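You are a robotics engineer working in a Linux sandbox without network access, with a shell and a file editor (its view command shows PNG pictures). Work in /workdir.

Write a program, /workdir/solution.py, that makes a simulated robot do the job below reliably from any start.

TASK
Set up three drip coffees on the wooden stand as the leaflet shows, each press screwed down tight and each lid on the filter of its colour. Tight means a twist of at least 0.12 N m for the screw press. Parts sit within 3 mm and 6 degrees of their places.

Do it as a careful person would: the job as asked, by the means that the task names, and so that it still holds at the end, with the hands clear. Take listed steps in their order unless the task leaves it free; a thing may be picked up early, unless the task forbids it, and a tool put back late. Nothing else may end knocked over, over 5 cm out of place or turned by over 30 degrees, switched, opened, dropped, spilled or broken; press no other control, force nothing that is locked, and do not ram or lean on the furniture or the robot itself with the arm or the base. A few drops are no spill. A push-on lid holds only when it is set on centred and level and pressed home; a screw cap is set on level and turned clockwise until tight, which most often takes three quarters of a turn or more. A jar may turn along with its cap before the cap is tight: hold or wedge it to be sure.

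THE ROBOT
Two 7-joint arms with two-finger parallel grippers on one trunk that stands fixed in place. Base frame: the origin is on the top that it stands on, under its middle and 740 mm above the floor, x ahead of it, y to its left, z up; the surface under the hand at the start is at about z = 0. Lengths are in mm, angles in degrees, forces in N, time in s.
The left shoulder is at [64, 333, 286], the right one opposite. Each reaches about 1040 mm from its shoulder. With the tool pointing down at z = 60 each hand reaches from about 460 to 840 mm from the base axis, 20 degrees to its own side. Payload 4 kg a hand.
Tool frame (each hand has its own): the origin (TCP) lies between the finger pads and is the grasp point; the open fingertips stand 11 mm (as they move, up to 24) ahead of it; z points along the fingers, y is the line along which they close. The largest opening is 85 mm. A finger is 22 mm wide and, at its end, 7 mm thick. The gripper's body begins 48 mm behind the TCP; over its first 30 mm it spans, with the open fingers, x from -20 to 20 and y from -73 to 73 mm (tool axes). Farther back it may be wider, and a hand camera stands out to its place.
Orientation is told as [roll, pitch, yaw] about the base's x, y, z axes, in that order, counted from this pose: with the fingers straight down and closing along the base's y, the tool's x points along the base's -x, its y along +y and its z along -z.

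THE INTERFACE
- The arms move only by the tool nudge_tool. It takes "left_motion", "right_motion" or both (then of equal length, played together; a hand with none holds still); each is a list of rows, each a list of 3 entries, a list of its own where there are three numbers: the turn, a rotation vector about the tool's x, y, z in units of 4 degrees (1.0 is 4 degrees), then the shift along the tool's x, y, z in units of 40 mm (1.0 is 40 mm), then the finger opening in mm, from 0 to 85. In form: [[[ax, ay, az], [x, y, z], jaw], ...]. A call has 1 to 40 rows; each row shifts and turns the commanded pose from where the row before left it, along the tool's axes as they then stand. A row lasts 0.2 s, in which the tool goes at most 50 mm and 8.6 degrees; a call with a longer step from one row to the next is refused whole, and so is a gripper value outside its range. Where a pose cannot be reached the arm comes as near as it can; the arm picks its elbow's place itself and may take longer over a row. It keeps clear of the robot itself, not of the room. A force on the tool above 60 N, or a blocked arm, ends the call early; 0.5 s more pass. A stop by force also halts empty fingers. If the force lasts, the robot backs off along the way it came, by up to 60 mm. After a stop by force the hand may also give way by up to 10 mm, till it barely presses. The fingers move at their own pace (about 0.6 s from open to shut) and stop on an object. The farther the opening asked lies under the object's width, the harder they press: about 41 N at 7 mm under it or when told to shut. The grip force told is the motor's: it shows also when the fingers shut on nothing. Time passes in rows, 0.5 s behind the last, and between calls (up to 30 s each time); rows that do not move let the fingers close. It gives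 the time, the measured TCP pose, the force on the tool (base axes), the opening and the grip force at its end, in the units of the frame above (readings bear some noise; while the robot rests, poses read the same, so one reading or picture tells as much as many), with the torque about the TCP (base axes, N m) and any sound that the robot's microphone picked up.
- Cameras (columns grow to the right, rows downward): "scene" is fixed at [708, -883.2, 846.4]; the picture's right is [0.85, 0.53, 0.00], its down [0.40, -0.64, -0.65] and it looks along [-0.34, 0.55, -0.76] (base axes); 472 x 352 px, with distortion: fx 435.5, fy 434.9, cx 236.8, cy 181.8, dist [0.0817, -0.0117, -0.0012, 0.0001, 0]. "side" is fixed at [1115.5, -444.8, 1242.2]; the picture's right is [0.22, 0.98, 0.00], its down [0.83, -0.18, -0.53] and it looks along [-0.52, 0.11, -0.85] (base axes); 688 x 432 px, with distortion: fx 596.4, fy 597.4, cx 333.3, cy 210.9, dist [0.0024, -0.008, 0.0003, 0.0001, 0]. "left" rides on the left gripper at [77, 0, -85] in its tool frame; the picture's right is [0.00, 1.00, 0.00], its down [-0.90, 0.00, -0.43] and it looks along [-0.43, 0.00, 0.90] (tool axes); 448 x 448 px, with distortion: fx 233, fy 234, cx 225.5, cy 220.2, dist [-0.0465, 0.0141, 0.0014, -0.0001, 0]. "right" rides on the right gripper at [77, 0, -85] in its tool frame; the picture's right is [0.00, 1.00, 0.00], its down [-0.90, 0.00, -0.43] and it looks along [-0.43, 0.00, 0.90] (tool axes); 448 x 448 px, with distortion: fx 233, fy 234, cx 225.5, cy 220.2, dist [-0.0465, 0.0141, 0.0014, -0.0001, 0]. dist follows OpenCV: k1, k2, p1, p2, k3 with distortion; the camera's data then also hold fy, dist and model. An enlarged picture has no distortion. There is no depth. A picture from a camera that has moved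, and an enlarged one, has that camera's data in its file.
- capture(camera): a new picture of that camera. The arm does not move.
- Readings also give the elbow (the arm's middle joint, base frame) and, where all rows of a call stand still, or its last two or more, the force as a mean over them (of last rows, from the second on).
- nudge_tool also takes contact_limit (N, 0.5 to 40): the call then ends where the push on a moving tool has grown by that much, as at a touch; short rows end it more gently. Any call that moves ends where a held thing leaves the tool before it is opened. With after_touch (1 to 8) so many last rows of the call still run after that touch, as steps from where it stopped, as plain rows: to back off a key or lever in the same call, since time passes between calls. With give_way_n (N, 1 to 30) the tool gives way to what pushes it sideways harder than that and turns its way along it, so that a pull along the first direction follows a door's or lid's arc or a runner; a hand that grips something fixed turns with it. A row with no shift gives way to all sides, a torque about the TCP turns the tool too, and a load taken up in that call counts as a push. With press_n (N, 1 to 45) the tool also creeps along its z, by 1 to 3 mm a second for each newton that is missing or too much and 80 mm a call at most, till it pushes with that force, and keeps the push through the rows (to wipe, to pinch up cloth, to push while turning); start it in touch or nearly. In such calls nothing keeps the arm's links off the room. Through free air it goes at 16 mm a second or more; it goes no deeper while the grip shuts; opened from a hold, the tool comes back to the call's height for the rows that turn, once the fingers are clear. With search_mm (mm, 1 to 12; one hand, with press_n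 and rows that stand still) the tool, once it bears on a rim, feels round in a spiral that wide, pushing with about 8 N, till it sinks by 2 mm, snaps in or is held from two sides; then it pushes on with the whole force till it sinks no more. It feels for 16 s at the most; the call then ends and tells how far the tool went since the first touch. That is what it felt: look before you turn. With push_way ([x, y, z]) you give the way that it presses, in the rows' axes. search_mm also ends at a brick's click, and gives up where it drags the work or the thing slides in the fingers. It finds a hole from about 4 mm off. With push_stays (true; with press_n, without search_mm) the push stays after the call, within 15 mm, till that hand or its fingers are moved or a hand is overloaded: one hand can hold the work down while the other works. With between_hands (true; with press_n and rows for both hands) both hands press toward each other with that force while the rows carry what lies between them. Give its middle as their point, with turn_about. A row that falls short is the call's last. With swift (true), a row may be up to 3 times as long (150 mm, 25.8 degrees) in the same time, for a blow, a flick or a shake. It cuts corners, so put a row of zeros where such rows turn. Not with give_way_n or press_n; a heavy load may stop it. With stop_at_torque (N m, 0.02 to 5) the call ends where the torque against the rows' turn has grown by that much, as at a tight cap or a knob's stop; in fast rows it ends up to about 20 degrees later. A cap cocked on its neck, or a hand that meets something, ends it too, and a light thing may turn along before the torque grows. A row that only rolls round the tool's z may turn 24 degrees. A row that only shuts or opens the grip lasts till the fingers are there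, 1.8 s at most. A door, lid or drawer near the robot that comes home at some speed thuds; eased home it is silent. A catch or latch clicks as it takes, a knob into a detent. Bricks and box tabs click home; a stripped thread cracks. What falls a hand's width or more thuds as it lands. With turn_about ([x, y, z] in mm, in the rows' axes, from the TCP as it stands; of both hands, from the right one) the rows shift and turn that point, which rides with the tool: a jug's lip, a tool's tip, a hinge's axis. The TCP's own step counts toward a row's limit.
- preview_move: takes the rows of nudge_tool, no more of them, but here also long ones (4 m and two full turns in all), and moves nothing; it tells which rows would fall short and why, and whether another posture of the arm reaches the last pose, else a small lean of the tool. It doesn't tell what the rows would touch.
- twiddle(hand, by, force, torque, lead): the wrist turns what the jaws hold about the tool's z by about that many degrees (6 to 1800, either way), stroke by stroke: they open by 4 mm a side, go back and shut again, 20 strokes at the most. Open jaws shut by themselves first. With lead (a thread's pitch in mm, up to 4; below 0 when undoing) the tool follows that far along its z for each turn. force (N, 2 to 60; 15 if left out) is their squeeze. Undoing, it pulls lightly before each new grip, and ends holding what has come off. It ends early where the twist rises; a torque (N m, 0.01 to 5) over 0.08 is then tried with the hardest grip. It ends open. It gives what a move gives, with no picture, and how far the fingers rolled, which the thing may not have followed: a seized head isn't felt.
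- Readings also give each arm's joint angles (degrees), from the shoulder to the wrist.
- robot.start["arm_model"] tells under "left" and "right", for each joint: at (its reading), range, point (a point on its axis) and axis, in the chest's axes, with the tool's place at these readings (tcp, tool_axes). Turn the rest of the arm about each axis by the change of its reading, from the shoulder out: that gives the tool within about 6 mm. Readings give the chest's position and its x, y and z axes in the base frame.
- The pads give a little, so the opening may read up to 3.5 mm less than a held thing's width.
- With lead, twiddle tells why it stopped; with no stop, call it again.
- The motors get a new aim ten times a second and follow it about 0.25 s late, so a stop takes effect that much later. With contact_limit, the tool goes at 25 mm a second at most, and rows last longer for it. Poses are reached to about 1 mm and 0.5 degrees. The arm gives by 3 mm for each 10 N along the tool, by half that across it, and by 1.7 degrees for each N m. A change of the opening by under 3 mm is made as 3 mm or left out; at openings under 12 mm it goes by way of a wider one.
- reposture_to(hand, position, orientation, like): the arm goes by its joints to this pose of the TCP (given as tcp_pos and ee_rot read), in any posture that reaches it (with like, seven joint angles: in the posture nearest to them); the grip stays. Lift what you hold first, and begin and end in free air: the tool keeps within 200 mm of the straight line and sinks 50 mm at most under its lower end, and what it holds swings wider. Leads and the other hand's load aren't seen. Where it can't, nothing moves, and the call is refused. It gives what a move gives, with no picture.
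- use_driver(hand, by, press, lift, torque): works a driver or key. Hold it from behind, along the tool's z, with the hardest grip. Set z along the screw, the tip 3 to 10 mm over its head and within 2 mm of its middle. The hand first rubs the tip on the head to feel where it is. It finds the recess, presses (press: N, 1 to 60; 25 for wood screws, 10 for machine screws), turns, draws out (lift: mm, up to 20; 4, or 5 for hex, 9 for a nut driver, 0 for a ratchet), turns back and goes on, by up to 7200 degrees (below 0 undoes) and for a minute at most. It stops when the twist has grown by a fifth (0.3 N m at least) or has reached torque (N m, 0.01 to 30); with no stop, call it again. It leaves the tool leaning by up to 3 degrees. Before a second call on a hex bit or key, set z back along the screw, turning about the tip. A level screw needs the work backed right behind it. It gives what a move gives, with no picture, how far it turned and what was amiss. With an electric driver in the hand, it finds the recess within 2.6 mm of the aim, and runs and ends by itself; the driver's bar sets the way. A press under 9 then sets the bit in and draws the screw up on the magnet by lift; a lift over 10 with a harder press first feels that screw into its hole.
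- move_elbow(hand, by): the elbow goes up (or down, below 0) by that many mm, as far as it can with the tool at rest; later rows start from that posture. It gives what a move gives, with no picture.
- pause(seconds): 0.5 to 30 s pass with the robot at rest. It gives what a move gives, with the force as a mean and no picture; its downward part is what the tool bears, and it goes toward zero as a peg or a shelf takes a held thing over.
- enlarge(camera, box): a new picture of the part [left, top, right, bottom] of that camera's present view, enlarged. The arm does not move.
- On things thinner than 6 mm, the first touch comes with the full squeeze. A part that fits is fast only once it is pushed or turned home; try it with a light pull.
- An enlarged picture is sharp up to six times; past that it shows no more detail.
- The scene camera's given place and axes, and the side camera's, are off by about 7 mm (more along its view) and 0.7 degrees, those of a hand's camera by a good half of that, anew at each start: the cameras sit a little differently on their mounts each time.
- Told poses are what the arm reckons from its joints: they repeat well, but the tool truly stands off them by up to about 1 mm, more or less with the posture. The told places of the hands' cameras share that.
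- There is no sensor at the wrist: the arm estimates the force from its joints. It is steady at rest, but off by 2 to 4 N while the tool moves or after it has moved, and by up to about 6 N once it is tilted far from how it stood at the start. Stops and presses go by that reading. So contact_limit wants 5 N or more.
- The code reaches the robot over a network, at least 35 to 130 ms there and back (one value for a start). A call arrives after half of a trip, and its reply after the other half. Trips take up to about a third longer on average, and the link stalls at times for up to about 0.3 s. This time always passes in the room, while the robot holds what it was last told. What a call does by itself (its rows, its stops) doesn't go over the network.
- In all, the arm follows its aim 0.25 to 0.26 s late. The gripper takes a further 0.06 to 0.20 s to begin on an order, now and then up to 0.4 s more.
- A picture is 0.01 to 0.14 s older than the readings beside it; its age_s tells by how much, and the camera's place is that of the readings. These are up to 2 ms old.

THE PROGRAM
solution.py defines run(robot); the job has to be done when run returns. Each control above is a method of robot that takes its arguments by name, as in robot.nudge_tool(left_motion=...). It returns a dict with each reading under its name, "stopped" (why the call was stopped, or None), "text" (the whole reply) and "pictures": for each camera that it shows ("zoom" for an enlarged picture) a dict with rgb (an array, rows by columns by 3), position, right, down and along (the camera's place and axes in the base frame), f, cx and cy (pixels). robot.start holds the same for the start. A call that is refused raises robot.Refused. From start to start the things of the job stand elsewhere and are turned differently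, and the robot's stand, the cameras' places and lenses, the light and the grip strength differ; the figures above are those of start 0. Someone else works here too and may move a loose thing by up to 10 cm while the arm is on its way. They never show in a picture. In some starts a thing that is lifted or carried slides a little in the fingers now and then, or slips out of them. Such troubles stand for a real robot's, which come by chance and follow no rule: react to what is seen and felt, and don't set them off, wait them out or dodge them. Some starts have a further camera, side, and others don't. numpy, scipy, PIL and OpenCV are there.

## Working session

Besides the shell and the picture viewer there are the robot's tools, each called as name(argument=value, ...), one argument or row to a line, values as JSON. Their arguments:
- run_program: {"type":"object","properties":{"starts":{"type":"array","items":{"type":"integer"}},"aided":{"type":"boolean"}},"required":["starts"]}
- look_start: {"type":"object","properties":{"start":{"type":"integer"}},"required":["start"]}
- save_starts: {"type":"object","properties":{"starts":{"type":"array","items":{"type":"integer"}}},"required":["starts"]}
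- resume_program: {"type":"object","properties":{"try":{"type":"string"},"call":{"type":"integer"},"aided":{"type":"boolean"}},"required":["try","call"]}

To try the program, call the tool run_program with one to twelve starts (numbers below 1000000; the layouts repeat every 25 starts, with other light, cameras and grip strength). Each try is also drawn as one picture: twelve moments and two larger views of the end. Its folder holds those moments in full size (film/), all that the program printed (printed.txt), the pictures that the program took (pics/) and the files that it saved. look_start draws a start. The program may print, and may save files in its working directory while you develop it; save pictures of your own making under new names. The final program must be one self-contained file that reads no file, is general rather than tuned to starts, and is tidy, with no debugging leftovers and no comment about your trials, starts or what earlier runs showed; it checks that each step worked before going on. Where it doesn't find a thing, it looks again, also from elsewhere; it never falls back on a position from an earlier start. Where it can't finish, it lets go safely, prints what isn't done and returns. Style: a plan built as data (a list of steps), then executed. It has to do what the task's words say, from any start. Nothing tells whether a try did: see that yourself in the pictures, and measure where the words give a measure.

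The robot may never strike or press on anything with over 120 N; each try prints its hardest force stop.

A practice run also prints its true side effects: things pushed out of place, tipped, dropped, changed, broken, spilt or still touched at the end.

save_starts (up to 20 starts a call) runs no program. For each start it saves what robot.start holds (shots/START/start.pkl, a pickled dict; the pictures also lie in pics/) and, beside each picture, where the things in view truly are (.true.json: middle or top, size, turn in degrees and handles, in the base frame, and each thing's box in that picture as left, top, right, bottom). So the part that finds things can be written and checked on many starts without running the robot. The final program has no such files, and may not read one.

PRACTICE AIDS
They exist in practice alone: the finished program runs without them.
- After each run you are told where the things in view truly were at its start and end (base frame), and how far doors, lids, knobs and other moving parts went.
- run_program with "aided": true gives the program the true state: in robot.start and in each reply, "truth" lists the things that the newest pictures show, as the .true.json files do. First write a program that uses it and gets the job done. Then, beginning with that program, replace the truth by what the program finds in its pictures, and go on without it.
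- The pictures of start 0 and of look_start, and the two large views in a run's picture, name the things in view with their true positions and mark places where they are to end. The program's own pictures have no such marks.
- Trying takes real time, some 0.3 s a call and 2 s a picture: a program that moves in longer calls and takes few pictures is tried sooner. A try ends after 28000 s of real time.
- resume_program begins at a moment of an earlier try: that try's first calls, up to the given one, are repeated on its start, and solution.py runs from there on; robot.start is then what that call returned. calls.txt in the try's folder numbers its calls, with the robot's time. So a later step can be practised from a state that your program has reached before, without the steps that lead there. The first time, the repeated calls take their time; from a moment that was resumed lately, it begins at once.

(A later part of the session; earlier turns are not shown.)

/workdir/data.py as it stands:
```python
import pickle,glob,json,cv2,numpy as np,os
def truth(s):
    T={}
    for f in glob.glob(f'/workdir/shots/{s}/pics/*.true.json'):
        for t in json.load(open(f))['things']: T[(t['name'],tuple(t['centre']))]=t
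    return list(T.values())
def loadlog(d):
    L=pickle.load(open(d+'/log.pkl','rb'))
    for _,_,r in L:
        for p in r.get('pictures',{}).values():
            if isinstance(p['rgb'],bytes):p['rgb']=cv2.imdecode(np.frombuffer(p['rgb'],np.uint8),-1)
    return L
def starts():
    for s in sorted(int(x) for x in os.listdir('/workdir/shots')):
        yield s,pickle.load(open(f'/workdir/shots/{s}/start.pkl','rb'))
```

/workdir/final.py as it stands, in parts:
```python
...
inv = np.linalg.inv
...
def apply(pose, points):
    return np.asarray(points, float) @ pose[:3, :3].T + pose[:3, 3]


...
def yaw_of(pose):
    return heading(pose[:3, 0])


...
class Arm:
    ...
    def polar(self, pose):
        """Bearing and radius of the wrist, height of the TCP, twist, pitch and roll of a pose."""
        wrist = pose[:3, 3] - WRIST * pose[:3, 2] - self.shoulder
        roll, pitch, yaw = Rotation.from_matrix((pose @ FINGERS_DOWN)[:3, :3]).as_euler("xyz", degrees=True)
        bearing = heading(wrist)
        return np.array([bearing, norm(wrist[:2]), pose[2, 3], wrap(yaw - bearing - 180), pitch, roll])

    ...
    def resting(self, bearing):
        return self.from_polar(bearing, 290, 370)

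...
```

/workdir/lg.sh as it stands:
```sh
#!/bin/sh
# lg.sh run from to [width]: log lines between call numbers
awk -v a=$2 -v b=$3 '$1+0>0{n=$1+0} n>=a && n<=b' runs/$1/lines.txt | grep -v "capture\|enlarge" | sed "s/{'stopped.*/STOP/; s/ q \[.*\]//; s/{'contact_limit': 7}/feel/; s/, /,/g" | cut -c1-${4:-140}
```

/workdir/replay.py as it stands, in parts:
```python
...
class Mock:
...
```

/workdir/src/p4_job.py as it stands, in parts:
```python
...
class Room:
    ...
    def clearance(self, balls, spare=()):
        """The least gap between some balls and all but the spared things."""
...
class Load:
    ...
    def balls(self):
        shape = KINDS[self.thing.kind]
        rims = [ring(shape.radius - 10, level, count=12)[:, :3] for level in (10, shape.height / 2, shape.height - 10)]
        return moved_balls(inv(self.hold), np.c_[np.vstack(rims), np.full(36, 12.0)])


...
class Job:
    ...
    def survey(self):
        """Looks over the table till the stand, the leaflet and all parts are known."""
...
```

```bash
cd /workdir && cat > tmp/rests.py <<'E'
import sys,pickle; sys.path.insert(0,'/workdir')
from replay import *
from multiprocessing import Pool
np.set_printoptions(precision=0,suppress=True,linewidth=200)
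def one(d):
    import io,contextlib
    m=Mock(loadlog('/workdir/runs/'+d),9999); job=F.Job(m)
    job.survey()
    r=job.room
    out=f"{d} n={m.n} leaflet {r.leaflet[:2,3]} {F.yaw_of(r.leaflet):.0f} wall {r.wall:.0f} stand {r.stand[:2,3]} {F.yaw_of(r.stand):.0f} "
    for a in job.arms.values():
        out+=f"\n   {a.name} sh {a.shoulder} in-leaflet {F.apply(F.inv(r.leaflet),a.shoulder)[:2]} rest {a.polar(a.rest)[0]:.0f} clear "+str([round(r.clearance(a.balls(a.resting(b))[8:])) for b in ((140,105,70,35,0,-20) if a.name=='left' else (-105,-70,-35))])
    return out
with Pool(6) as p:
    for o in p.map(one,['024_start%d'%s for s in (0,26,2,28,4,5,7,8,9,10,11,12)]): print(o)
E
nproc; python3 tmp/rests.py; ls shots | head -30
```

```text
2
024_start0 n=31 leaflet [592. -16.] -45 wall 225 stand [ 364. -188.] 129 
   right sh [  60. -330.  286.] in-leaflet [-154. -598.] rest -70 clear [315, 316, 316]
   left sh [ 60. 330. 286.] in-leaflet [-621. -132.] rest 0 clear [302, 134, -1, -30, 67, 145]
024_start26 n=34 leaflet [528.  68.] -48 wall 225 stand [ 340. -180.] 135 
   right sh [  60. -330.  286.] in-leaflet [ -17. -614.] rest -70 clear [306, 307, 307]
   left sh [ 60. 330. 286.] in-leaflet [-508. -172.] rest 70 clear [285, 191, 49, 8, 96, 160]
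024_start2 n=35 leaflet [552.  20.] -45 wall 225 stand [ 360. -204.] 135 
   right sh [  60. -330.  286.] in-leaflet [-100. -595.] rest -70 clear [302, 303, 276]
   left sh [ 60. 330. 286.] in-leaflet [-567. -129.] rest 0 clear [288, 131, -4, -33, 64, 133]
024_start28 n=53 leaflet [488. 112.] -48 wall 225 stand [ 288. -136.] 135 
   right sh [  60. -330.  286.] in-leaflet [  42. -614.] rest -70 clear [334, 334, 328]
   left sh [ 60. 330. 286.] in-leaflet [-448. -172.] rest 70 clear [285, 190, 49, 8, 96, 159]
024_start4 n=30 leaflet [576. -64.] -45 wall 225 stand [ 292. -208.] 135 
   right sh [  60. -330.  286.] in-leaflet [-177. -553.] rest -70 clear [286, 286, 286]
   left sh [ 60. 330. 286.] in-leaflet [-643.  -86.] rest -20 clear [257, 89, -46, -75, 21, 115]
024_start5 n=28 leaflet [400. 224.] 0 wall 225 stand [ 432. -212.] 54 
   right sh [  60. -330.  286.] in-leaflet [-340. -554.] rest -70 clear [313, 313, 314]
   left sh [ 60. 330. 286.] in-leaflet [-340.  106.] rest 0 clear [-150, -260, -251, -128, 44, 59]
024_start7 n=31 leaflet [564.  16.] -42 wall 225 stand [ 356. -192.] 132 
   right sh [  60. -330.  286.] in-leaflet [-143. -594.] rest -70 clear [307, 307, 308]
   left sh [ 60. 330. 286.] in-leaflet [-585. -104.] rest 0 clear [265, 92, -36, -54, 51, 123]
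024_start8 n=31 leaflet [512.  76.] -45 wall 225 stand [ 308. -124.] 135 
   right sh [  60. -330.  286.] in-leaflet [ -33. -607.] rest -70 clear [282, 283, 278]
   left sh [ 60. 330. 286.] in-leaflet [-499. -140.] rest 0 clear [257, 143, 8, -21, 75, 143]
024_start9 n=33 leaflet [504.   0.] -45 wall 225 stand [ 296. -212.] 135 
   right sh [  60. -330.  286.] in-leaflet [ -81. -547.] rest -70 clear [309, 309, 309]
   left sh [ 60. 330. 286.] in-leaflet [-547.  -81.] rest -20 clear [252, 83, -52, -81, 16, 91]
024_start10 n=36 leaflet [604. -12.] -45 wall 225 stand [ 368. -180.] 135 
   right sh [  60. -330.  286.] in-leaflet [-160. -610.] rest -70 clear [329, 329, 280]
   left sh [ 60. 330. 286.] in-leaflet [-626. -143.] rest 0 clear [314, 146, 11, -19, 78, 153]
024_start11 n=36 leaflet [580.  24.] -45 wall 225 stand [ 364. -204.] 135 
   right sh [  60. -330.  286.] in-leaflet [-117. -618.] rest -70 clear [300, 300, 278]
   left sh [ 60. 330. 286.] in-leaflet [-584. -151.] rest 0 clear [305, 154, 19, -10, 86, 152]
024_start12 n=32 leaflet [604. -20.] -42 wall 225 stand [ 380. -216.] 132 
   right sh [  60. -330.  286.] in-leaflet [-197. -594.] rest -70 clear [308, 309, 292]
   left sh [ 60. 330. 286.] in-leaflet [-638. -104.] rest 0 clear [265, 92, -36, -54, 51, 149]
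0
1
10
11
12
2
25
26
27
28
29
3
30
31
32
33
34
35
36
37
4
5
53
54
55
58
59
6
62
7
```

```bash
cd /workdir && for r in 0 26 2 28 4 5 7 8 9 10 11 12; do echo == $r; awk '/# choose/{c=$3" "$4" "$5} /nudge/{p2=p1;p1=$0} /TROUBLE/ && !/clear way|no room/{print c" :: "substr($0,13,90); if(/left the tool/){print "      "substr(p2,1,110); print "      "substr(p1,1,110)}}' runs/024_start$r/lines.txt | uniq | sed 's/, /,/g'; done
```

```text
== 0
right glass [561.5,-211.3,0.0] :: the glass is not where it was
== 26
== 2
== 28
 :: the red filter is not where it was
right press [443.2,-325.5,0.0] :: the right arm was stopped: stopped in row 7 (right hand): the held thing left the tool; th
      665 nudge r 3  t 1059.2 [447.8,-323.9,112.0] [0.1,-0.3,-104.9] F [1.5,1.3,0.2] Tz -0.31 w 6.8 29.9 q [-2
      667 nudge r 25  t 1061.2 [447.7,-323.7,296.7] [0.1,-0.3,-104.9] F [0.2,0.4,-0.4] Tz -0.21 w 0.0 24.1 q [
== 4
left glass [45.7,-166.3,0.0] :: the left arm was stopped: stopped in row 3 (left hand): the held thing left the tool; the 
      87 nudge l 1  t 140.2 [44.3,-159.1,71.7] [0.0,-0.1,44.9] F [-2.0,0.1,1.2] Tz 0.19 w 65.1 19.9 q [20,-18
      88 nudge l 3  t 141.5 [44.2,-159.1,127.0] [0.0,0.0,45.0] F [-1.2,0.7,0.5] Tz 0.14 w 18.9 2.7 q [22,-16,
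left glass [245.5,-353.9,0.0] :: the left arm was stopped: stopped in row 3 (left hand): the held thing left the tool; the 
      164 nudge l 1  t 242.6 [243.3,-348.6,73.8] [-0.1,15.2,104.8] F [-0.7,1.0,1.5] Tz 0.17 w 65.1 19.7 q [31,
      165 nudge l 3  t 244.0 [243.4,-349.4,128.9] [-0.1,15.2,104.8] F [-0.9,1.6,0.5] Tz 0.16 w 39.6 3.2 q [32,
left glass [245.5,-353.9,0.0] :: no loose glass is to be seen
== 5
right red filter :: the right arm was stopped: stopped in row 3 (right hand): the held thing left the tool; th
      159 nudge r 1  t 221.7 [124.7,-6.2,45.2] [0.0,0.1,130.8] F [1.7,-1.3,3.3] Tz 0.04 w 60.5 20.3 q [-18,25
      160 nudge r 3  t 222.9 [124.3,-6.2,100.8] [-0.1,0.2,130.7] F [-0.4,-0.4,0.7] Tz -0.07 w 7.5 2.6 q [-26,
right gold filter :: the right arm was stopped: stopped in row 4 (right hand): the held thing left the tool; th
      204 nudge r 3  t 281.6 [80.8,180.9,101.1] [-0.1,-0.1,-154.9] F [-0.6,-1.3,1.4] Tz -0.05 w 60.5 19.5 q [-
      206 nudge r 33  t 283.2 [79.9,181.6,213.5] [-0.2,-0.2,-154.9] F [1.4,-1.0,1.7] Tz -0.01 w 0.0 15.9 q [-1
== 7
right glass [497.0,-159.5,0.0] :: the right arm was stopped: stopped in row 3 (right hand): the held thing left the tool; th
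      115 nudge r 1  t 184.5 [498.1,-160.0,72.9] [0.0,0.0,-164.9] F [-1.1,0.9,-0.1] Tz 0.18 w 65.1 21.6 q [24,
      116 nudge r 3  t 185.9 [498.1,-160.1,126.8] [0.1,0.0,-164.9] F [-1.4,-0.4,-0.6] Tz 0.14 w 5.1 2.8 q [26,
== 8
== 9
left glass [411.1,-52.8,0.0] :: the glass does not show in the fingers
left glass [502.5,-127.7,0.0] :: the glass is not where it was
left glass [433.3,-50.5,0.0] :: the left arm was stopped: stopped in row 4 (left hand): the held thing left the tool; the 
      161 nudge l 3  t 224.3 [433.3,-51.1,126.5] [-0.1,0.1,134.9] F [0.0,0.3,-2.4] Tz 0.0 w 64.8 25.5 q [29,-
      163 nudge l 22  t 225.8 [433.8,-51.0,213.4] [0.1,0.3,134.9] F [0.4,0.0,-1.1] Tz 0.01 w 8.0 2.5 q [32,-1
right glass [544.8,-356.6,0.0] :: no loose glass is to be seen
right press [642.5,-286.6,0.0] :: the right arm was stopped: stopped in row 10 (right hand): the held thing left the tool; t
      803 nudge r 3  t 1195.7 [648.2,-282.5,112.1] [0.1,-0.3,-134.6] F [-1.3,0.9,-0.6] Tz -0.29 w 6.9 25.1 q [
      805 nudge r 35  t 1198.4 [616.4,-252.6,340.9] [0.2,-0.2,-134.7] F [-0.1,-0.2,-1.5] Tz -0.16 w 0.0 19.7 q
== 10
right glass [520.0,-129.3,0.0] :: the glass is not where it was
right gold lid :: the gold lid is not where it was
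== 11
right press [626.8,-201.9,0.0] :: the filter's ears are not in line
right press [507.6,-152.4,0.0] :: the right arm was stopped: stopped in row 10 (right hand): the held thing left the tool; t
      494 nudge r 3  t 744.2 [505.0,-154.3,111.7] [-0.1,-0.2,-125.0] F [1.0,-0.1,0.4] Tz 0.08 w 6.8 25.0 q [-3
      496 nudge r 23  t 746.7 [471.0,-163.9,339.5] [-0.2,0.0,-131.2] F [2.5,0.4,-0.3] Tz 0.05 w 0.0 19.2 q [-3
== 12
right red filter :: the right arm was stopped: stopped in row 3 (right hand): the held thing left the tool; th
      165 nudge r 1  t 234.5 [217.6,25.4,45.3] [0.2,-0.1,-118.9] F [0.3,-0.8,3.2] Tz 0.14 w 60.9 43.8 q [-15,
      166 nudge r 3  t 235.7 [217.6,26.0,100.4] [0.2,0.1,-118.9] F [0.4,-1.0,1.4] Tz 0.08 w 46.4 2.6 q [-19,1
right gold lid :: the right arm was stopped: stopped in row 6 (right hand): the held thing left the tool; th
      796 nudge r 3  t 1283.9 [487.9,-490.2,102.2] [-0.3,0.2,165.0] F [0.9,1.3,-1.0] Tz -0.02 w 15.9 43.7 q [6
      798 nudge r 26  t 1285.8 [488.1,-490.1,265.4] [-0.3,0.3,165.0] F [1.8,0.8,-1.1] Tz -0.02 w 0.0 35.5 q [7
```

```bash
cd /workdir && cat > tmp/slips.py <<'E'
import sys; sys.path.insert(0,'/workdir')
from data import loadlog
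import numpy as np
for d in sys.argv[1:]:
    L=loadlog('/workdir/runs/'+d)
    for i,(n,kw,r) in enumerate(L):
        if r.get('stopped') and 'left the tool' in r['stopped']:
            h='left' if 'left_motion' in kw else 'right'
            p=np.array(r[h+'_tcp_pos'])
            j=max(k for k in range(i) if L[k][2].get('truth'))
            g=max(k for k in range(i) if L[k][0]=='nudge_tool' and len(L[k][1].get(h+'_motion',[]))==1)
            p0=np.array(L[g][2][h+'_tcp_pos'])
            j=max(k for k in range(g) if L[k][2].get('truth'))
            t0=min(L[j][2]['truth'],key=lambda t:np.hypot(*(np.array(t['centre'][:2])-p0[:2])))
            print(d,i,r['stopped'][:20],'tcp',p,'dt',round(r['t']-L[g][2]['t'],1),t0['name'],t0['centre'],r.get('sound'), [l for l in r['text'].split('\n') if 'ound' in l or 'hear' in l])
            for k in range(i,min(i+40,len(L))):
                T=[t for t in L[k][2].get('truth') or [] if t['name']==t0['name']]
                if T:
                    t=min(T,key=lambda t:np.hypot(*(np.array(t['centre'][:2])-p[:2]))); print('     ->',k,t['centre'],'tilt',t['tilt']); break
E
python3 tmp/slips.py 024_start{28,4,5,7,9,11,12} 023_start3 023_start6 022_start6 2>&1 | cut -c1-220
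```

```text
024_start28 667 stopped in row 7 (ri tcp [ 447.7 -323.7  296.7] dt 3.2 screw press [449.0, -323.0, 23.0] None ['heard: thud']
     -> 671 [426.0, -319.0, 23.0] tilt 0
024_start4 88 stopped in row 3 (le tcp [  44.2 -159.1  127. ] dt 1.3 milk glass [45.0, -159.0, 43.0] None []
     -> 92 [45.0, -159.0, 43.0] tilt 0
024_start4 165 stopped in row 3 (le tcp [ 243.4 -349.4  128.9] dt 1.4 milk glass [243.0, -347.0, 43.0] None []
     -> 169 [162.0, -361.0, 30.0] tilt 86
024_start5 160 stopped in row 3 (ri tcp [124.3  -6.2 100.8] dt 1.2 red drip filter [125.0, -7.0, 30.0] None []
     -> 164 [131.0, 0.0, 30.0] tilt 0
024_start5 206 stopped in row 4 (ri tcp [ 79.9 181.6 213.5] dt 2.7 gold drip filter [80.0, 181.0, 30.0] None []
     -> 210 [50.0, 228.0, 30.0] tilt 0
024_start7 116 stopped in row 3 (ri tcp [ 498.1 -160.1  126.8] dt 1.4 milk glass [499.0, -160.0, 43.0] None []
     -> 120 [503.0, -153.0, 43.0] tilt 0
024_start9 163 stopped in row 4 (le tcp [433.8 -51.  213.4] dt 2.7 milk glass [434.0, -51.0, 43.0] None []
     -> 167 [543.0, -107.0, 30.0] tilt 86
024_start9 805 stopped in row 10 (r tcp [ 616.4 -252.6  340.9] dt 3.9 screw press [648.0, -282.0, 23.0] None ['heard: thud']
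     -> 809 [461.0, -210.0, 23.0] tilt 0
024_start11 496 stopped in row 10 (r tcp [ 471.  -163.9  339.5] dt 3.7 screw press [506.0, -155.0, 23.0] None ['heard: thud']
     -> 500 [559.0, -137.0, 23.0] tilt 0
024_start12 166 stopped in row 3 (ri tcp [217.6  26.  100.4] dt 1.2 red drip filter [218.0, 26.0, 30.0] None []
     -> 170 [237.0, 42.0, 30.0] tilt 0
024_start12 798 stopped in row 6 (ri tcp [ 488.1 -490.1  265.4] dt 3.1 gold filter lid [488.0, -491.0, 17.0] None ['heard: thud']
     -> 802 [489.0, -490.0, 17.0] tilt 0
```

```bash
cd /workdir && ./lg.sh 024_start9 84 170 170 | grep -v "identify" | head -70; cat tmp/pic.py; cat off.py
```

```text
  # locate glass [414.3,-46.1,-0.2] yaw -0 tilt 0.1 agree 0.81 TRUE [415.0,-46.0] z0.0 yaw -47.0 tilt 0
86 nudge l 2  t 137.2 [414.3,-46.0,116.6] [-0.1,-0.1,135.1] F [1.0,-0.8,-0.4] Tz 0.06 w 85.3 0.1 
87 nudge l 10 feel t 139.8 [413.7,-46.2,71.4] [-0.1,-0.2,135.1] F [0.5,0.3,-0.7] Tz 0.14 w 85.3 0.0 
88 nudge l 1  t 141.4 [414.4,-46.1,71.8] [-0.1,-0.2,135.1] F [0.1,-0.2,-0.1] Tz 0.0 w 64.0 25.3 
89 nudge l 3  t 142.6 [414.0,-45.7,127.2] [-0.1,-0.2,135.1] F [-0.2,-1.0,-2.7] Tz -0.29 w 64.0 25.3 
91 nudge l 26  t 148.6 [192.3,-45.0,118.2] [0.0,0.1,105.3] F [-0.3,-1.3,-2.9] Tz 0.04 w 63.6 24.4 
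  # measure_seat [214.1,-130.6,10.2] yaw -44 tilt 0.0
94 nudge l 4  t 150.2 [213.5,-131.7,118.6] [0.1,0.1,104.8] F [0.8,-0.2,-2.6] Tz -0.17 w 63.6 24.5 
  # locate glass [209.7,-138.4,50.1] yaw 104 tilt 10.4 agree 0.36 TRUE [212.0,-133.0] z42.0 yaw -75.0 tilt 3
### TROUBLE the glass does not show in the fingers
### recover  cpu 24
### set_in_place ('glass',0) cpu 24
97 nudge l 6  t 152.5 [153.4,-68.2,118.7] [0.1,0.1,134.8] F [0.7,-0.5,-2.2] Tz -0.17 w 63.6 24.3 
  # measure_seat [214.4,-130.7,10.2] yaw -44 tilt 0.0
100 nudge l 6  t 154.6 [213.8,-130.9,118.1] [-0.1,0.4,105.3] F [0.5,0.2,-2.6] Tz -0.07 w 63.6 24.8 
  # locate glass [212.1,-140.4,51.7] yaw 107 tilt 10.0 agree 0.32 TRUE [212.0,-133.0] z41.0 yaw -75.0 tilt 3
### TROUBLE the glass does not show in the fingers
### recover  cpu 24
### set_in_place ('glass',0) cpu 24
103 nudge l 6  t 156.9 [237.8,-45.1,119.0] [0.1,0.0,75.2] F [0.5,1.1,-2.0] Tz 0.07 w 63.6 24.5 
  # measure_seat [214.3,-130.6,10.2] yaw -44 tilt 0.0
106 nudge l 6  t 158.9 [214.5,-130.2,118.5] [-0.1,-0.1,105.0] F [1.0,-0.9,-1.9] Tz -0.14 w 63.6 24.5 
  # locate glass [210.5,-136.1,49.4] yaw 105 tilt 11.1 agree 0.38 TRUE [213.0,-132.0] z42.0 yaw -75.0 tilt 3
### TROUBLE the glass does not show in the fingers
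### recover  cpu 25
109 nudge l 25  t 164.9 [414.2,-46.2,126.0] [-0.1,0.2,134.9] F [1.8,0.4,-2.3] Tz -0.12 w 63.6 24.6 
110 nudge l 19 feel t 169.4 [414.1,-46.6,76.1] [-0.1,0.1,135.0] F [0.3,-0.4,-2.0] Tz -0.05 w 63.6 25.0 STOP
111 nudge l 1  t 170.5 [414.2,-46.7,76.4] [-0.1,0.2,135.0] F [0.4,-0.1,-0.1] Tz -0.05 w 85.3 0.1 
112 nudge l 3  t 171.7 [414.0,-46.3,121.2] [-0.1,0.2,135.0] F [0.8,0.0,-0.4] Tz -0.18 w 85.3 0.0 
113 nudge l 1  t 172.5 [414.0,-46.3,120.8] [-0.1,0.1,135.0] F [0.7,-0.2,-0.6] Tz -0.18 w 85.3 0.2 
### set_in_place ('glass',0) cpu 25
  # choose left glass [414.3,-46.6,4.5] yaw 135 tilt 0.1 w 65.3 polar [-47. 516.  76. -43.   0.  -0.]
115 nudge l 13  t 176.5 [414.1,-46.2,195.7] [0.0,0.0,90.0] F [0.3,-0.3,-0.4] Tz -0.07 w 85.3 0.0 
  # locate lid [97.6,84.2,9.4] yaw 0 tilt 3.2 agree 0.39
  # locate glass [412.6,-50.2,-0.2] yaw 135 tilt 0.2 agree 0.88 TRUE [413.0,-51.0] z0.0 yaw -45.0 tilt 0
120 nudge l 4  t 179.7 [411.8,-50.2,120.8] [0.0,0.0,90.0] F [-0.2,-1.0,0.0] Tz -0.05 w 85.3 0.1 
  # locate glass [412.5,-50.7,0.0] yaw 135 tilt 0.1 agree 0.76 TRUE [413.0,-51.0] z0.0 yaw -45.0 tilt 0
123 nudge l 2  t 180.9 [411.9,-50.3,121.2] [0.0,0.1,90.0] F [0.0,-1.0,-0.1] Tz -0.05 w 85.3 0.1 
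124 nudge l 10 feel t 183.5 [412.7,-50.4,76.4] [0.0,0.1,90.0] F [0.8,-1.4,-0.8] Tz 0.03 w 85.3 0.1 
125 nudge l 1  t 185.2 [412.5,-50.3,76.4] [0.0,0.0,90.0] F [1.0,-1.4,-0.4] Tz 0.03 w 65.2 24.6 
126 nudge l 3  t 186.3 [412.4,-50.5,131.5] [0.0,0.0,90.0] F [1.0,0.1,-2.6] Tz -0.19 w 64.8 24.2 
128 nudge l 25  t 192.1 [191.9,-44.4,118.8] [0.2,-0.1,104.8] F [0.4,0.6,-2.1] Tz -0.09 w 64.8 24.9 
  # measure_seat [214.2,-130.8,10.2] yaw -44 tilt 0.0
131 nudge l 4  t 193.7 [214.3,-130.9,118.3] [0.2,-0.1,104.8] F [0.9,0.2,-1.6] Tz 0.02 w 64.8 24.3 
  # locate glass [214.1,-131.1,42.1] yaw 105 tilt 0.3 agree 0.81 TRUE [214.0,-131.0] z42.0 yaw -31.0 tilt 0
  # measure_load hold [ 0.4  0.  76.2]
133 nudge l 2  t 194.9 [214.0,-130.1,104.1] [-0.2,0.2,105.3] F [-0.1,0.1,-2.5] Tz 0.08 w 64.8 24.7 
134 nudge l 10 feel t 197.5 [214.3,-130.0,86.1] [0.0,0.0,104.9] F [1.1,1.7,3.4] Tz 0.02 w 64.8 24.8 
135 nudge l 1  t 199.1 [214.2,-130.1,86.2] [0.0,0.0,104.9] F [0.9,0.3,-0.5] Tz -0.03 w 85.3 0.0 
136 nudge l 3  t 200.3 [214.4,-130.4,129.7] [0.0,0.1,104.9] F [1.6,-0.1,-0.6] Tz -0.01 w 85.3 0.1 
137 nudge l 1  t 201.1 [214.4,-130.3,129.6] [0.0,0.0,104.9] F [1.7,-0.2,-0.6] Tz -0.02 w 85.3 0.0 
  # locate glass [214.2,-130.0,10.1] yaw 105 tilt 0.1 agree 0.88 TRUE [214.0,-130.0] z10.0 yaw -30.0 tilt 0
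### set_in_place ('glass',1) cpu 28
  # choose left glass [502.5,-127.7,0.0] yaw -0 tilt 0.0 w 65.3 polar [-46. 637.  72.   1.   0.   0.]
140 nudge l 16  t 205.5 [502.5,-127.6,191.3] [0.1,0.0,134.8] F [0.6,-0.3,-1.2] Tz -0.08 w 85.3 0.0 
  # locate glass [505.5,-121.0,-0.5] yaw -0 tilt 0.1 agree 0.89 TRUE [506.0,-121.0] z0.0 yaw -121.0 tilt 0
144 nudge l 4  t 208.4 [505.2,-120.3,116.0] [0.1,-0.2,135.2] F [0.2,0.1,0.0] Tz -0.03 w 85.3 0.0 
  # locate glass [511.3,-121.1,-1.0] yaw 0 tilt 0.2 agree 0.03
### TROUBLE the glass is not where it was
### recover  cpu 30
147 nudge l 5  t 210.3 [505.0,-119.9,220.4] [0.1,-0.1,135.3] F [0.3,0.0,0.0] Tz -0.16 w 85.3 0.0 
  # locate press [426.4,-44.0,5.6] yaw 0 tilt 0.5 agree 0.96
  # locate_holes [425.4,-45.0,5.6] yaw -90 tilt 0.5 n 0
  # locate glass [433.3,-50.5,0.1] yaw -0 tilt 0.1 agree 0.83 TRUE [434.0,-51.0] z0.0 yaw -129.0 tilt 0
### set_in_place ('glass',1) cpu 31
  # choose left glass [433.3,-50.5,0.0] yaw -0 tilt 0.0 w 65.3 polar [-46. 533.  72.   1.   0.   0.]
151 nudge l 5  t 214.0 [432.8,-50.5,191.1] [0.1,-0.1,135.2] F [1.2,0.7,-0.2] Tz -0.02 w 85.3 0.0 
  # locate glass [432.6,-51.0,-0.5] yaw 0 tilt 0.1 agree 0.92 TRUE [434.0,-51.0] z0.0 yaw -129.0 tilt 0
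155 nudge l 4  t 217.6 [433.1,-50.5,116.7] [0.1,-0.2,135.2] F [0.9,-0.1,-0.9] Tz -0.09 w 85.3 0.2 
  # locate glass [433.3,-50.8,0.0] yaw 0 tilt 0.1 agree 0.83 TRUE [434.0,-51.0] z0.0 yaw -129.0 tilt 0
import sys; sys.path.insert(0,'/workdir')
from data import *
d=sys.argv[1]; L=loadlog('runs/'+d); ims=[]
for i in sys.argv[2:]:
    n,kw,r=L[int(i)]; im=list(r['pictures'].values())[0]['rgb'][...,::-1].copy(); cv2.putText(im,i,(4,18),0,.6,(0,0,255),2); ims.append(im)
while len(ims)%3: ims.append(ims[0]*0)
cv2.imwrite('/workdir/tmp/o.png',np.vstack([np.hstack(ims[k:k+3]) for k in range(0,len(ims),3)]))
"""offline helpers: views of a logged run with truth"""
import sys,re,glob; sys.path.insert(0,'/workdir')
from final import *
from data import loadlog
def kind_of(name):
    for k in('lid','press','glass','filter'):
        if name.endswith(k): return k
def true_pose(t):
    k=kind_of(t['name']); return frame((*t['centre'][:2],t['centre'][2]-{'glass':42.6,'filter':30,'press':23,'lid':17}[k] if t['tilt'] else t['foot_top_z'][0]),t['yaw'])
class Run:
    def __init__(s,d):
        s.d=d=d if d.startswith('runs/') else 'runs/'+d; s.L=loadlog(d); st=s.L[0][2]; s.state=[]; rd=dict(st)
        for n,kw,r in s.L: rd={**rd,**{k:v for k,v in r.items() if k.startswith(('left','right'))}}; s.state.append(rd)
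        s.mount={h:inv(s.tool(0,h))@camera_pose(st['pictures'][h]) for h in('left','right')}
        s.corr={h:np.eye(4) for h in s.mount}; h=None
        for l in open(d+'/lines.txt'):
            m=re.match(r"### calibrate \('(\w+)",l)
            if m: h=m[1]
            if 'solve_mounting' in l:
                v=[float(x) for x in re.findall(r'-?\d+\.\d*',l)]; s.corr[h]=small_move(np.array(v[:6]))
    def tool(s,i,h): r=s.state[i]; return frame(r[h+'_tcp_pos'],*r[h+'_ee_rot'][::-1])@FINGERS_DOWN
    def view(s,i):
        n,kw,r=s.L[i]; h=kw['camera']; p=list(r['pictures'].values())[0]
        v=View(p,s.tool(i,h),s.mount[h]@s.corr[h],s.state[i][h+'_width']); v.hand=h; v.truth=r.get('truth') or []; v.held=s.state[i][h+'_finger_force']>10; v.i=i
        return v
    def zooms(s): return [i for i,(n,_,_) in enumerate(s.L) if n=='enlarge']
def draw(view,sets,k=2):
    im=cv2.resize(view.rgb[...,::-1],None,fx=k,fy=k,interpolation=cv2.INTER_CUBIC).copy()
    for pts,col in sets:
        for p in (view.project(pts)+.5)*k-.5: cv2.circle(im,tuple(np.round(p*8).astype(int).tolist()),8,col,-1,cv2.LINE_AA,3)
    cv2.putText(im,str(getattr(view,'i','')),(4,18),0,.6,(0,0,255),2)
    return im
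def sheet(ims,cols=3,f='/workdir/tmp/o.png'):
    ims=list(ims)
    while len(ims)%cols: ims.append(ims[0]*0)
    cv2.imwrite(f,np.vstack([np.hstack(ims[k:k+cols]) for k in range(0,len(ims),cols)]))
```

```bash
cd /workdir && grep -n "capture\|enlarge" runs/024_start9/lines.txt | awk -F: '{print $2}' | awk '$1>90 && $1<200 {printf "%s:%s ",$1,$2}'; python3 tmp/pic.py 024_start9 95 132 167
```

```text
92:enlarge 95:enlarge 98:enlarge 101:enlarge 104:enlarge 107:enlarge 116:capture 117:enlarge 118:enlarge 121:enlarge 129:enlarge 132:enlarge 138:enlarge 141:capture 142:enlarge 145:enlarge 148:capture 149:enlarge 152:capture 153:enlarge 156:enlarge 167:capture 168:enlarge 174:capture 175:enlarge 176:enlarge 177:enlarge 180:enlarge 188:enlarge 191:enlarge 198:enlarge 
```

View /workdir/tmp/o.png

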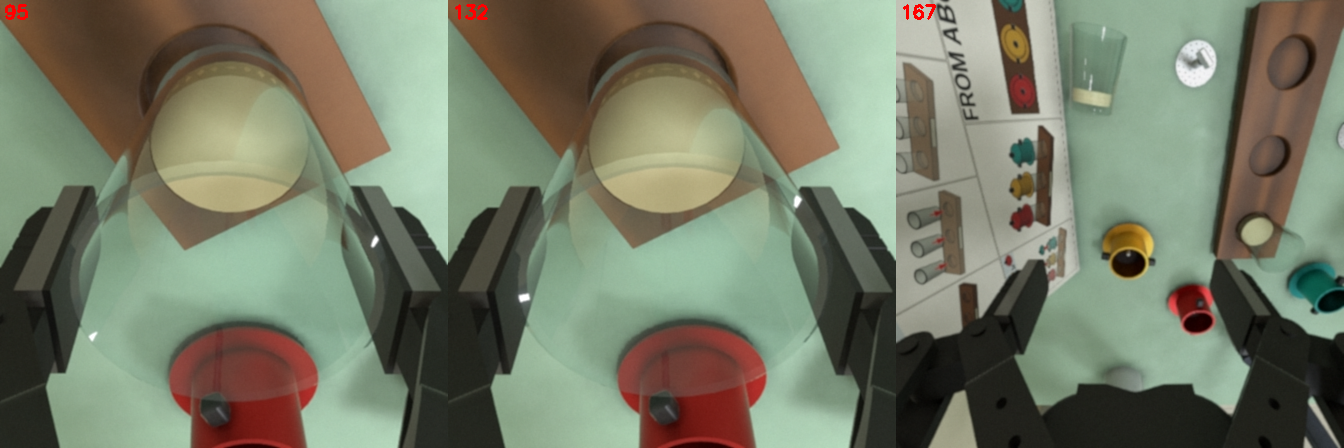

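```bash
cd /workdir && python3 - <<'E'
from data import loadlog
L=loadlog('runs/024_start9')
for t in L[167][2]['truth']:
    if 'glass' in t['name'] or 'gold d' in t['name']: print(t)
for i in range(len(L)-1,0,-1):
    T=[t for t in L[i][2].get('truth') or [] if 'press' in t['name'] and t['tilt']>20]
    if T: print(i,L[i][0],T); 
print([i for i in range(len(L)) if any('glass' in t['name'] and t['tilt']>20 for t in L[i][2].get('truth') or [])])
L=loadlog('runs/024_start4')
print([i for i in range(len(L)) if any('glass' in t['name'] and t['tilt']>20 for t in L[i][2].get('truth') or [])][:40])
print({k:v for k,v in L[0][2]['arm_model']['right'].items()})
E
```

```text
{'name': 'milk glass', 'centre': [543.0, -107.0, 30.0], 'size': [66.0, 64.0, 85.0], 'yaw': 40.0, 'tilt': 86, 'foot_top_z': [-18.0, 78.0]}
{'name': 'milk glass', 'centre': [214.0, -130.0, 53.0], 'size': [66.0, 64.0, 85.0], 'yaw': -30.0, 'tilt': 0, 'foot_top_z': [10.0, 95.0]}
{'name': 'gold drip filter', 'centre': [330.0, 44.0, 30.0], 'size': [88.0, 88.0, 60.0], 'yaw': 36.0, 'tilt': 0, 'foot_top_z': [0.0, 60.0]}
{'name': 'milk glass', 'centre': [546.0, -352.0, 43.0], 'size': [66.0, 64.0, 85.0], 'yaw': 91.0, 'tilt': 0, 'foot_top_z': [0.0, 85.0]}
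1232 enlarge [{'name': 'screw press', 'centre': [752.0, -151.0, 13.0], 'size': [52.0, 49.0, 46.0], 'yaw': -36.0, 'tilt': 116, 'foot_top_z': [-19.0, 46.0], 'handles': [[744.0, -162.0, 7.0]]}]
1226 enlarge [{'name': 'screw press', 'centre': [752.0, -151.0, 13.0], 'size': [52.0, 49.0, 46.0], 'yaw': -36.0, 'tilt': 116, 'foot_top_z': [-19.0, 46.0], 'handles': [[744.0, -162.0, 7.0]]}]
1223 enlarge [{'name': 'screw press', 'centre': [752.0, -151.0, 13.0], 'size': [52.0, 49.0, 46.0], 'yaw': -36.0, 'tilt': 116, 'foot_top_z': [-19.0, 46.0], 'handles': [[744.0, -162.0, 7.0]]}]
1215 enlarge [{'name': 'screw press', 'centre': [752.0, -151.0, 13.0], 'size': [52.0, 49.0, 46.0], 'yaw': -36.0, 'tilt': 116, 'foot_top_z': [-19.0, 46.0], 'handles': [[744.0, -162.0, 7.0]]}]
1212 enlarge [{'name': 'screw press', 'centre': [752.0, -151.0, 13.0], 'size': [52.0, 49.0, 46.0], 'yaw': -36.0, 'tilt': 116, 'foot_top_z': [-19.0, 46.0], 'handles': [[744.0, -162.0, 7.0]]}]
1211 enlarge [{'name': 'screw press', 'centre': [752.0, -151.0, 13.0], 'size': [52.0, 49.0, 46.0], 'yaw': -36.0, 'tilt': 116, 'foot_top_z': [-19.0, 46.0], 'handles': [[744.0, -162.0, 7.0]]}]
1210 capture [{'name': 'screw press', 'centre': [752.0, -151.0, 13.0], 'size': [52.0, 49.0, 46.0], 'yaw': -36.0, 'tilt': 116, 'foot_top_z': [-19.0, 46.0], 'handles': [[744.0, -162.0, 7.0]]}]
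1207 enlarge [{'name': 'screw press', 'centre': [752.0, -151.0, 13.0], 'size': [52.0, 49.0, 46.0], 'yaw': -36.0, 'tilt': 116, 'foot_top_z': [-19.0, 46.0], 'handles': [[744.0, -162.0, 7.0]]}]
1201 enlarge [{'name': 'screw press', 'centre': [752.0, -151.0, 13.0], 'size': [52.0, 49.0, 46.0], 'yaw': -36.0, 'tilt': 116, 'foot_top_z': [-19.0, 46.0], 'handles': [[744.0, -162.0, 7.0]]}]
1198 enlarge [{'name': 'screw press', 'centre': [752.0, -151.0, 13.0], 'size': [52.0, 49.0, 46.0], 'yaw': -36.0, 'tilt': 116, 'foot_top_z': [-19.0, 46.0], 'handles': [[744.0, -162.0, 7.0]]}]
1190 enlarge [{'name': 'screw press', 'centre': [752.0, -151.0, 13.0], 'size': [52.0, 49.0, 46.0], 'yaw': -36.0, 'tilt': 116, 'foot_top_z': [-19.0, 46.0], 'handles': [[744.0, -162.0, 7.0]]}]
1186 enlarge [{'name': 'screw press', 'centre': [752.0, -151.0, 13.0], 'size': [52.0, 49.0, 46.0], 'yaw': -36.0, 'tilt': 116, 'foot_top_z': [-19.0, 46.0], 'handles': [[744.0, -162.0, 7.0]]}]
1185 capture [{'name': 'screw press', 'centre': [752.0, -151.0, 13.0], 'size': [52.0, 49.0, 46.0], 'yaw': -36.0, 'tilt': 116, 'foot_top_z': [-19.0, 46.0], 'handles': [[744.0, -162.0, 7.0]]}]
1182 enlarge [{'name': 'screw press', 'centre': [752.0, -151.0, 13.0], 'size': [52.0, 49.0, 46.0], 'yaw': -36.0, 'tilt': 116, 'foot_top_z': [-19.0, 46.0], 'handles': [[744.0, -162.0, 7.0]]}]
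1177 enlarge [{'name': 'screw press', 'centre': [752.0, -151.0, 13.0], 'size': [52.0, 49.0, 46.0], 'yaw': -36.0, 'tilt': 116, 'foot_top_z': [-19.0, 46.0], 'handles': [[744.0, -162.0, 7.0]]}]
1175 enlarge [{'name': 'screw press', 'centre': [752.0, -151.0, 13.0], 'size': [52.0, 49.0, 46.0], 'yaw': -36.0, 'tilt': 116, 'foot_top_z': [-19.0, 46.0], 'handles': [[744.0, -162.0, 7.0]]}]
1107 enlarge [{'name': 'screw press', 'centre': [752.0, -151.0, 13.0], 'size': [52.0, 49.0, 46.0], 'yaw': -36.0, 'tilt': 116, 'foot_top_z': [-19.0, 46.0], 'handles': [[744.0, -162.0, 7.0]]}]
1105 enlarge [{'name': 'screw press', 'centre': [752.0, -151.0, 13.0], 'size': [52.0, 49.0, 46.0], 'yaw': -36.0, 'tilt': 116, 'foot_top_z': [-19.0, 46.0], 'handles': [[744.0, -162.0, 7.0]]}]
1014 enlarge [{'name': 'screw press', 'centre': [752.0, -151.0, 13.0], 'size': [52.0, 49.0, 46.0], 'yaw': -36.0, 'tilt': 116, 'foot_top_z': [-19.0, 46.0], 'handles': [[744.0, -162.0, 7.0]]}]
1009 enlarge [{'name': 'screw press', 'centre': [752.0, -151.0, 13.0], 'size': [52.0, 49.0, 46.0], 'yaw': -36.0, 'tilt': 116, 'foot_top_z': [-19.0, 46.0], 'handles': [[744.0, -162.0, 7.0]]}]
1003 enlarge [{'name': 'screw press', 'centre': [752.0, -151.0, 13.0], 'size': [52.0, 49.0, 46.0], 'yaw': -36.0, 'tilt': 116, 'foot_top_z': [-19.0, 46.0], 'handles': [[744.0, -162.0, 7.0]]}]
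1000 enlarge [{'name': 'screw press', 'centre': [752.0, -151.0, 13.0], 'size': [52.0, 49.0, 46.0], 'yaw': -36.0, 'tilt': 116, 'foot_top_z': [-19.0, 46.0], 'handles': [[744.0, -162.0, 7.0]]}]
992 enlarge [{'name': 'screw press', 'centre': [752.0, -151.0, 13.0], 'size': [52.0, 49.0, 46.0], 'yaw': -36.0, 'tilt': 116, 'foot_top_z': [-19.0, 46.0], 'handles': [[744.0, -162.0, 7.0]]}]
989 enlarge [{'name': 'screw press', 'centre': [752.0, -151.0, 13.0], 'size': [52.0, 49.0, 46.0], 'yaw': -36.0, 'tilt': 116, 'foot_top_z': [-19.0, 46.0], 'handles': [[744.0, -162.0, 7.0]]}]
988 enlarge [{'name': 'screw press', 'centre': [752.0, -151.0, 13.0], 'size': [52.0, 49.0, 46.0], 'yaw': -36.0, 'tilt': 116, 'foot_top_z': [-19.0, 46.0], 'handles': [[744.0, -162.0, 7.0]]}]
987 capture [{'name': 'screw press', 'centre': [752.0, -151.0, 13.0], 'size': [52.0, 49.0, 46.0], 'yaw': -36.0, 'tilt': 116, 'foot_top_z': [-19.0, 46.0], 'handles': [[744.0, -162.0, 7.0]]}]
981 enlarge [{'name': 'screw press', 'centre': [752.0, -151.0, 13.0], 'size': [52.0, 49.0, 46.0], 'yaw': -36.0, 'tilt': 116, 'foot_top_z': [-19.0, 46.0], 'handles': [[744.0, -162.0, 7.0]]}]
976 enlarge [{'name': 'screw press', 'centre': [752.0, -151.0, 13.0], 'size': [52.0, 49.0, 46.0], 'yaw': -36.0, 'tilt': 116, 'foot_top_z': [-19.0, 46.0], 'handles': [[744.0, -162.0, 7.0]]}]
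974 enlarge [{'name': 'screw press', 'centre': [752.0, -151.0, 13.0], 'size': [52.0, 49.0, 46.0], 'yaw': -36.0, 'tilt': 116, 'foot_top_z': [-19.0, 46.0], 'handles': [[744.0, -162.0, 7.0]]}]
967 enlarge [{'name': 'screw press', 'centre': [752.0, -151.0, 13.0], 'size': [52.0, 49.0, 46.0], 'yaw': -36.0, 'tilt': 116, 'foot_top_z': [-19.0, 46.0], 'handles': [[744.0, -162.0, 7.0]]}]
941 enlarge [{'name': 'screw press', 'centre': [752.0, -151.0, 13.0], 'size': [52.0, 49.0, 46.0], 'yaw': -36.0, 'tilt': 116, 'foot_top_z': [-19.0, 46.0], 'handles': [[744.0, -162.0, 7.0]]}]
934 enlarge [{'name': 'screw press', 'centre': [752.0, -151.0, 13.0], 'size': [52.0, 49.0, 46.0], 'yaw': -36.0, 'tilt': 116, 'foot_top_z': [-19.0, 46.0], 'handles': [[744.0, -162.0, 7.0]]}]
843 enlarge [{'name': 'screw press', 'centre': [752.0, -151.0, 13.0], 'size': [52.0, 49.0, 46.0], 'yaw': -36.0, 'tilt': 116, 'foot_top_z': [-19.0, 46.0], 'handles': [[744.0, -162.0, 7.0]]}]
840 enlarge [{'name': 'screw press', 'centre': [752.0, -151.0, 13.0], 'size': [52.0, 49.0, 46.0], 'yaw': -36.0, 'tilt': 116, 'foot_top_z': [-19.0, 46.0], 'handles': [[744.0, -162.0, 7.0]]}]
834 enlarge [{'name': 'screw press', 'centre': [752.0, -151.0, 13.0], 'size': [52.0, 49.0, 46.0], 'yaw': -36.0, 'tilt': 116, 'foot_top_z': [-19.0, 46.0], 'handles': [[744.0, -162.0, 7.0]]}]
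831 enlarge [{'name': 'screw press', 'centre': [752.0, -151.0, 13.0], 'size': [52.0, 49.0, 46.0], 'yaw': -36.0, 'tilt': 116, 'foot_top_z': [-19.0, 46.0], 'handles': [[744.0, -162.0, 7.0]]}]
823 enlarge [{'name': 'screw press', 'centre': [752.0, -151.0, 13.0], 'size': [52.0, 49.0, 46.0], 'yaw': -36.0, 'tilt': 116, 'foot_top_z': [-19.0, 46.0], 'handles': [[744.0, -162.0, 7.0]]}]
820 enlarge [{'name': 'screw press', 'centre': [752.0, -151.0, 13.0], 'size': [52.0, 49.0, 46.0], 'yaw': -36.0, 'tilt': 116, 'foot_top_z': [-19.0, 46.0], 'handles': [[744.0, -162.0, 7.0]]}]
819 enlarge [{'name': 'screw press', 'centre': [752.0, -151.0, 13.0], 'size': [52.0, 49.0, 46.0], 'yaw': -36.0, 'tilt': 116, 'foot_top_z': [-19.0, 46.0], 'handles': [[744.0, -162.0, 7.0]]}]
818 enlarge [{'name': 'screw press', 'centre': [752.0, -151.0, 13.0], 'size': [52.0, 49.0, 46.0], 'yaw': -36.0, 'tilt': 116, 'foot_top_z': [-19.0, 46.0], 'handles': [[744.0, -162.0, 7.0]]}]
817 capture [{'name': 'screw press', 'centre': [752.0, -151.0, 13.0], 'size': [52.0, 49.0, 46.0], 'yaw': -36.0, 'tilt': 116, 'foot_top_z': [-19.0, 46.0], 'handles': [[744.0, -162.0, 7.0]]}]
814 enlarge [{'name': 'screw press', 'centre': [752.0, -151.0, 13.0], 'size': [52.0, 49.0, 46.0], 'yaw': -36.0, 'tilt': 116, 'foot_top_z': [-19.0, 46.0], 'handles': [[744.0, -162.0, 7.0]]}]
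813 enlarge [{'name': 'screw press', 'centre': [752.0, -151.0, 13.0], 'size': [52.0, 49.0, 46.0], 'yaw': -36.0, 'tilt': 116, 'foot_top_z': [-19.0, 46.0], 'handles': [[744.0, -162.0, 7.0]]}]
812 enlarge [{'name': 'screw press', 'centre': [752.0, -151.0, 13.0], 'size': [52.0, 49.0, 46.0], 'yaw': -36.0, 'tilt': 116, 'foot_top_z': [-19.0, 46.0], 'handles': [[744.0, -162.0, 7.0]]}]
811 enlarge [{'name': 'screw press', 'centre': [752.0, -151.0, 13.0], 'size': [52.0, 49.0, 46.0], 'yaw': -36.0, 'tilt': 116, 'foot_top_z': [-19.0, 46.0], 'handles': [[744.0, -162.0, 7.0]]}]
810 enlarge [{'name': 'screw press', 'centre': [752.0, -151.0, 13.0], 'size': [52.0, 49.0, 46.0], 'yaw': -36.0, 'tilt': 116, 'foot_top_z': [-19.0, 46.0], 'handles': [[744.0, -162.0, 7.0]]}]
809 capture [{'name': 'screw press', 'centre': [752.0, -151.0, 13.0], 'size': [52.0, 49.0, 46.0], 'yaw': -36.0, 'tilt': 116, 'foot_top_z': [-19.0, 46.0], 'handles': [[744.0, -162.0, 7.0]]}]
[167, 168, 174, 175, 176, 177, 180, 188, 191, 198, 203, 204, 205, 208, 209, 210, 215, 216, 219, 220, 223, 224, 227, 232, 233, 238, 239, 244, 249, 252, 255, 256, 259, 260, 265, 268, 269, 270, 273, 274, 275, 281, 282, 285, 286, 289, 290, 293, 294, 299, 300, 305, 306, 311, 316, 319, 322, 323, 324, 327, 328, 333, 336, 337, 338, 341, 342, 343, 348, 349, 352, 353, 356, 357, 360, 361, 366, 367, 372, 373, 378, 383, 386, 389, 390, 393, 394, 399, 402, 403, 404, 407, 408, 409, 415, 416, 419, 420, 423, 424, 427, 432, 433, 438, 439, 444, 449, 452, 455, 456, 459, 460, 465, 468, 469, 470, 473, 474, 475, 481, 482, 485, 486, 489, 490, 493, 494, 499, 500, 505, 506, 511, 516, 519, 522, 523, 524, 527, 528, 533, 536, 537, 538, 541, 542, 543, 549, 550, 553, 554, 557, 558, 561, 562, 567, 568, 573, 574, 579, 584, 587, 590, 591, 592, 595, 596, 601, 604, 605, 606,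 609, 610, 611, 617, 618, 621, 622, 625, 626, 629, 634, 635, 640, 641, 646, 651, 654, 657, 658, 659, 662, 663, 668, 671, 672, 673, 676, 677, 678, 684, 685, 688, 689, 692, 693, 696, 697, 702, 703, 708, 709, 714, 719, 722, 725, 726, 727, 730, 731, 736, 743, 744, 745, 748, 756, 759, 765, 768, 769, 772, 780, 783, 790, 793, 794, 795, 798, 809, 810, 811, 812, 813, 814, 817, 818, 819, 820, 823, 831, 834, 840, 843, 934, 941, 967, 974, 976, 981, 987, 988, 989, 992, 1000, 1003, 1009, 1014, 1105, 1107, 1175, 1177, 1182, 1185, 1186, 1190, 1198, 1201, 1207, 1210, 1211, 1212, 1215, 1223, 1226, 1232]
[169, 170, 171, 174, 177, 178, 179, 180, 185, 186, 187, 190, 193, 194, 197, 202, 203, 208, 213, 214, 219, 222, 225, 228, 229, 230, 231, 236, 239, 242, 243, 244, 245, 251, 252, 253, 256, 259, 260, 263]
{'at': [-25.08, 13.46, 17.51, 83.4, -4.03, 83.76, -137.42], 'range': [[-175.0, 175.0], [-126.0, 126.0], [-175.0, 175.0], [2.0, 145.0], [-175.0, 175.0], [-117.0, 117.0], [-175.0, 175.0]], 'point': [[60.0, -330.0, -128.3], [57.7, -334.9, 0.0], [99.4, -361.4, 204.6], [148.0, -377.4, 408.8], [304.8, -512.9, 385.7], [382.5, -584.0, 374.2], [382.6, -583.9, 206.7]], 'axis': [[0.0, 0.0, 1.0], [0.4239, 0.9057, 0.0], [-0.2108, 0.0987, -0.9725], [0.6692, 0.7397, -0.07], [-0.732, 0.6726, 0.1087], [0.6765, 0.7364, -0.0002], [0.0001, 0.0002, 1.0]], 'slides': [False, False, False, False, False, False, False], 'tcp': [382.6, -583.9, 64.7], 'tool_axes': [[-1.0, -0.0002, 0.0001], [-0.0001, 1.0, -0.0002], [-0.0001, -0.0002, -1.0]]}
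```

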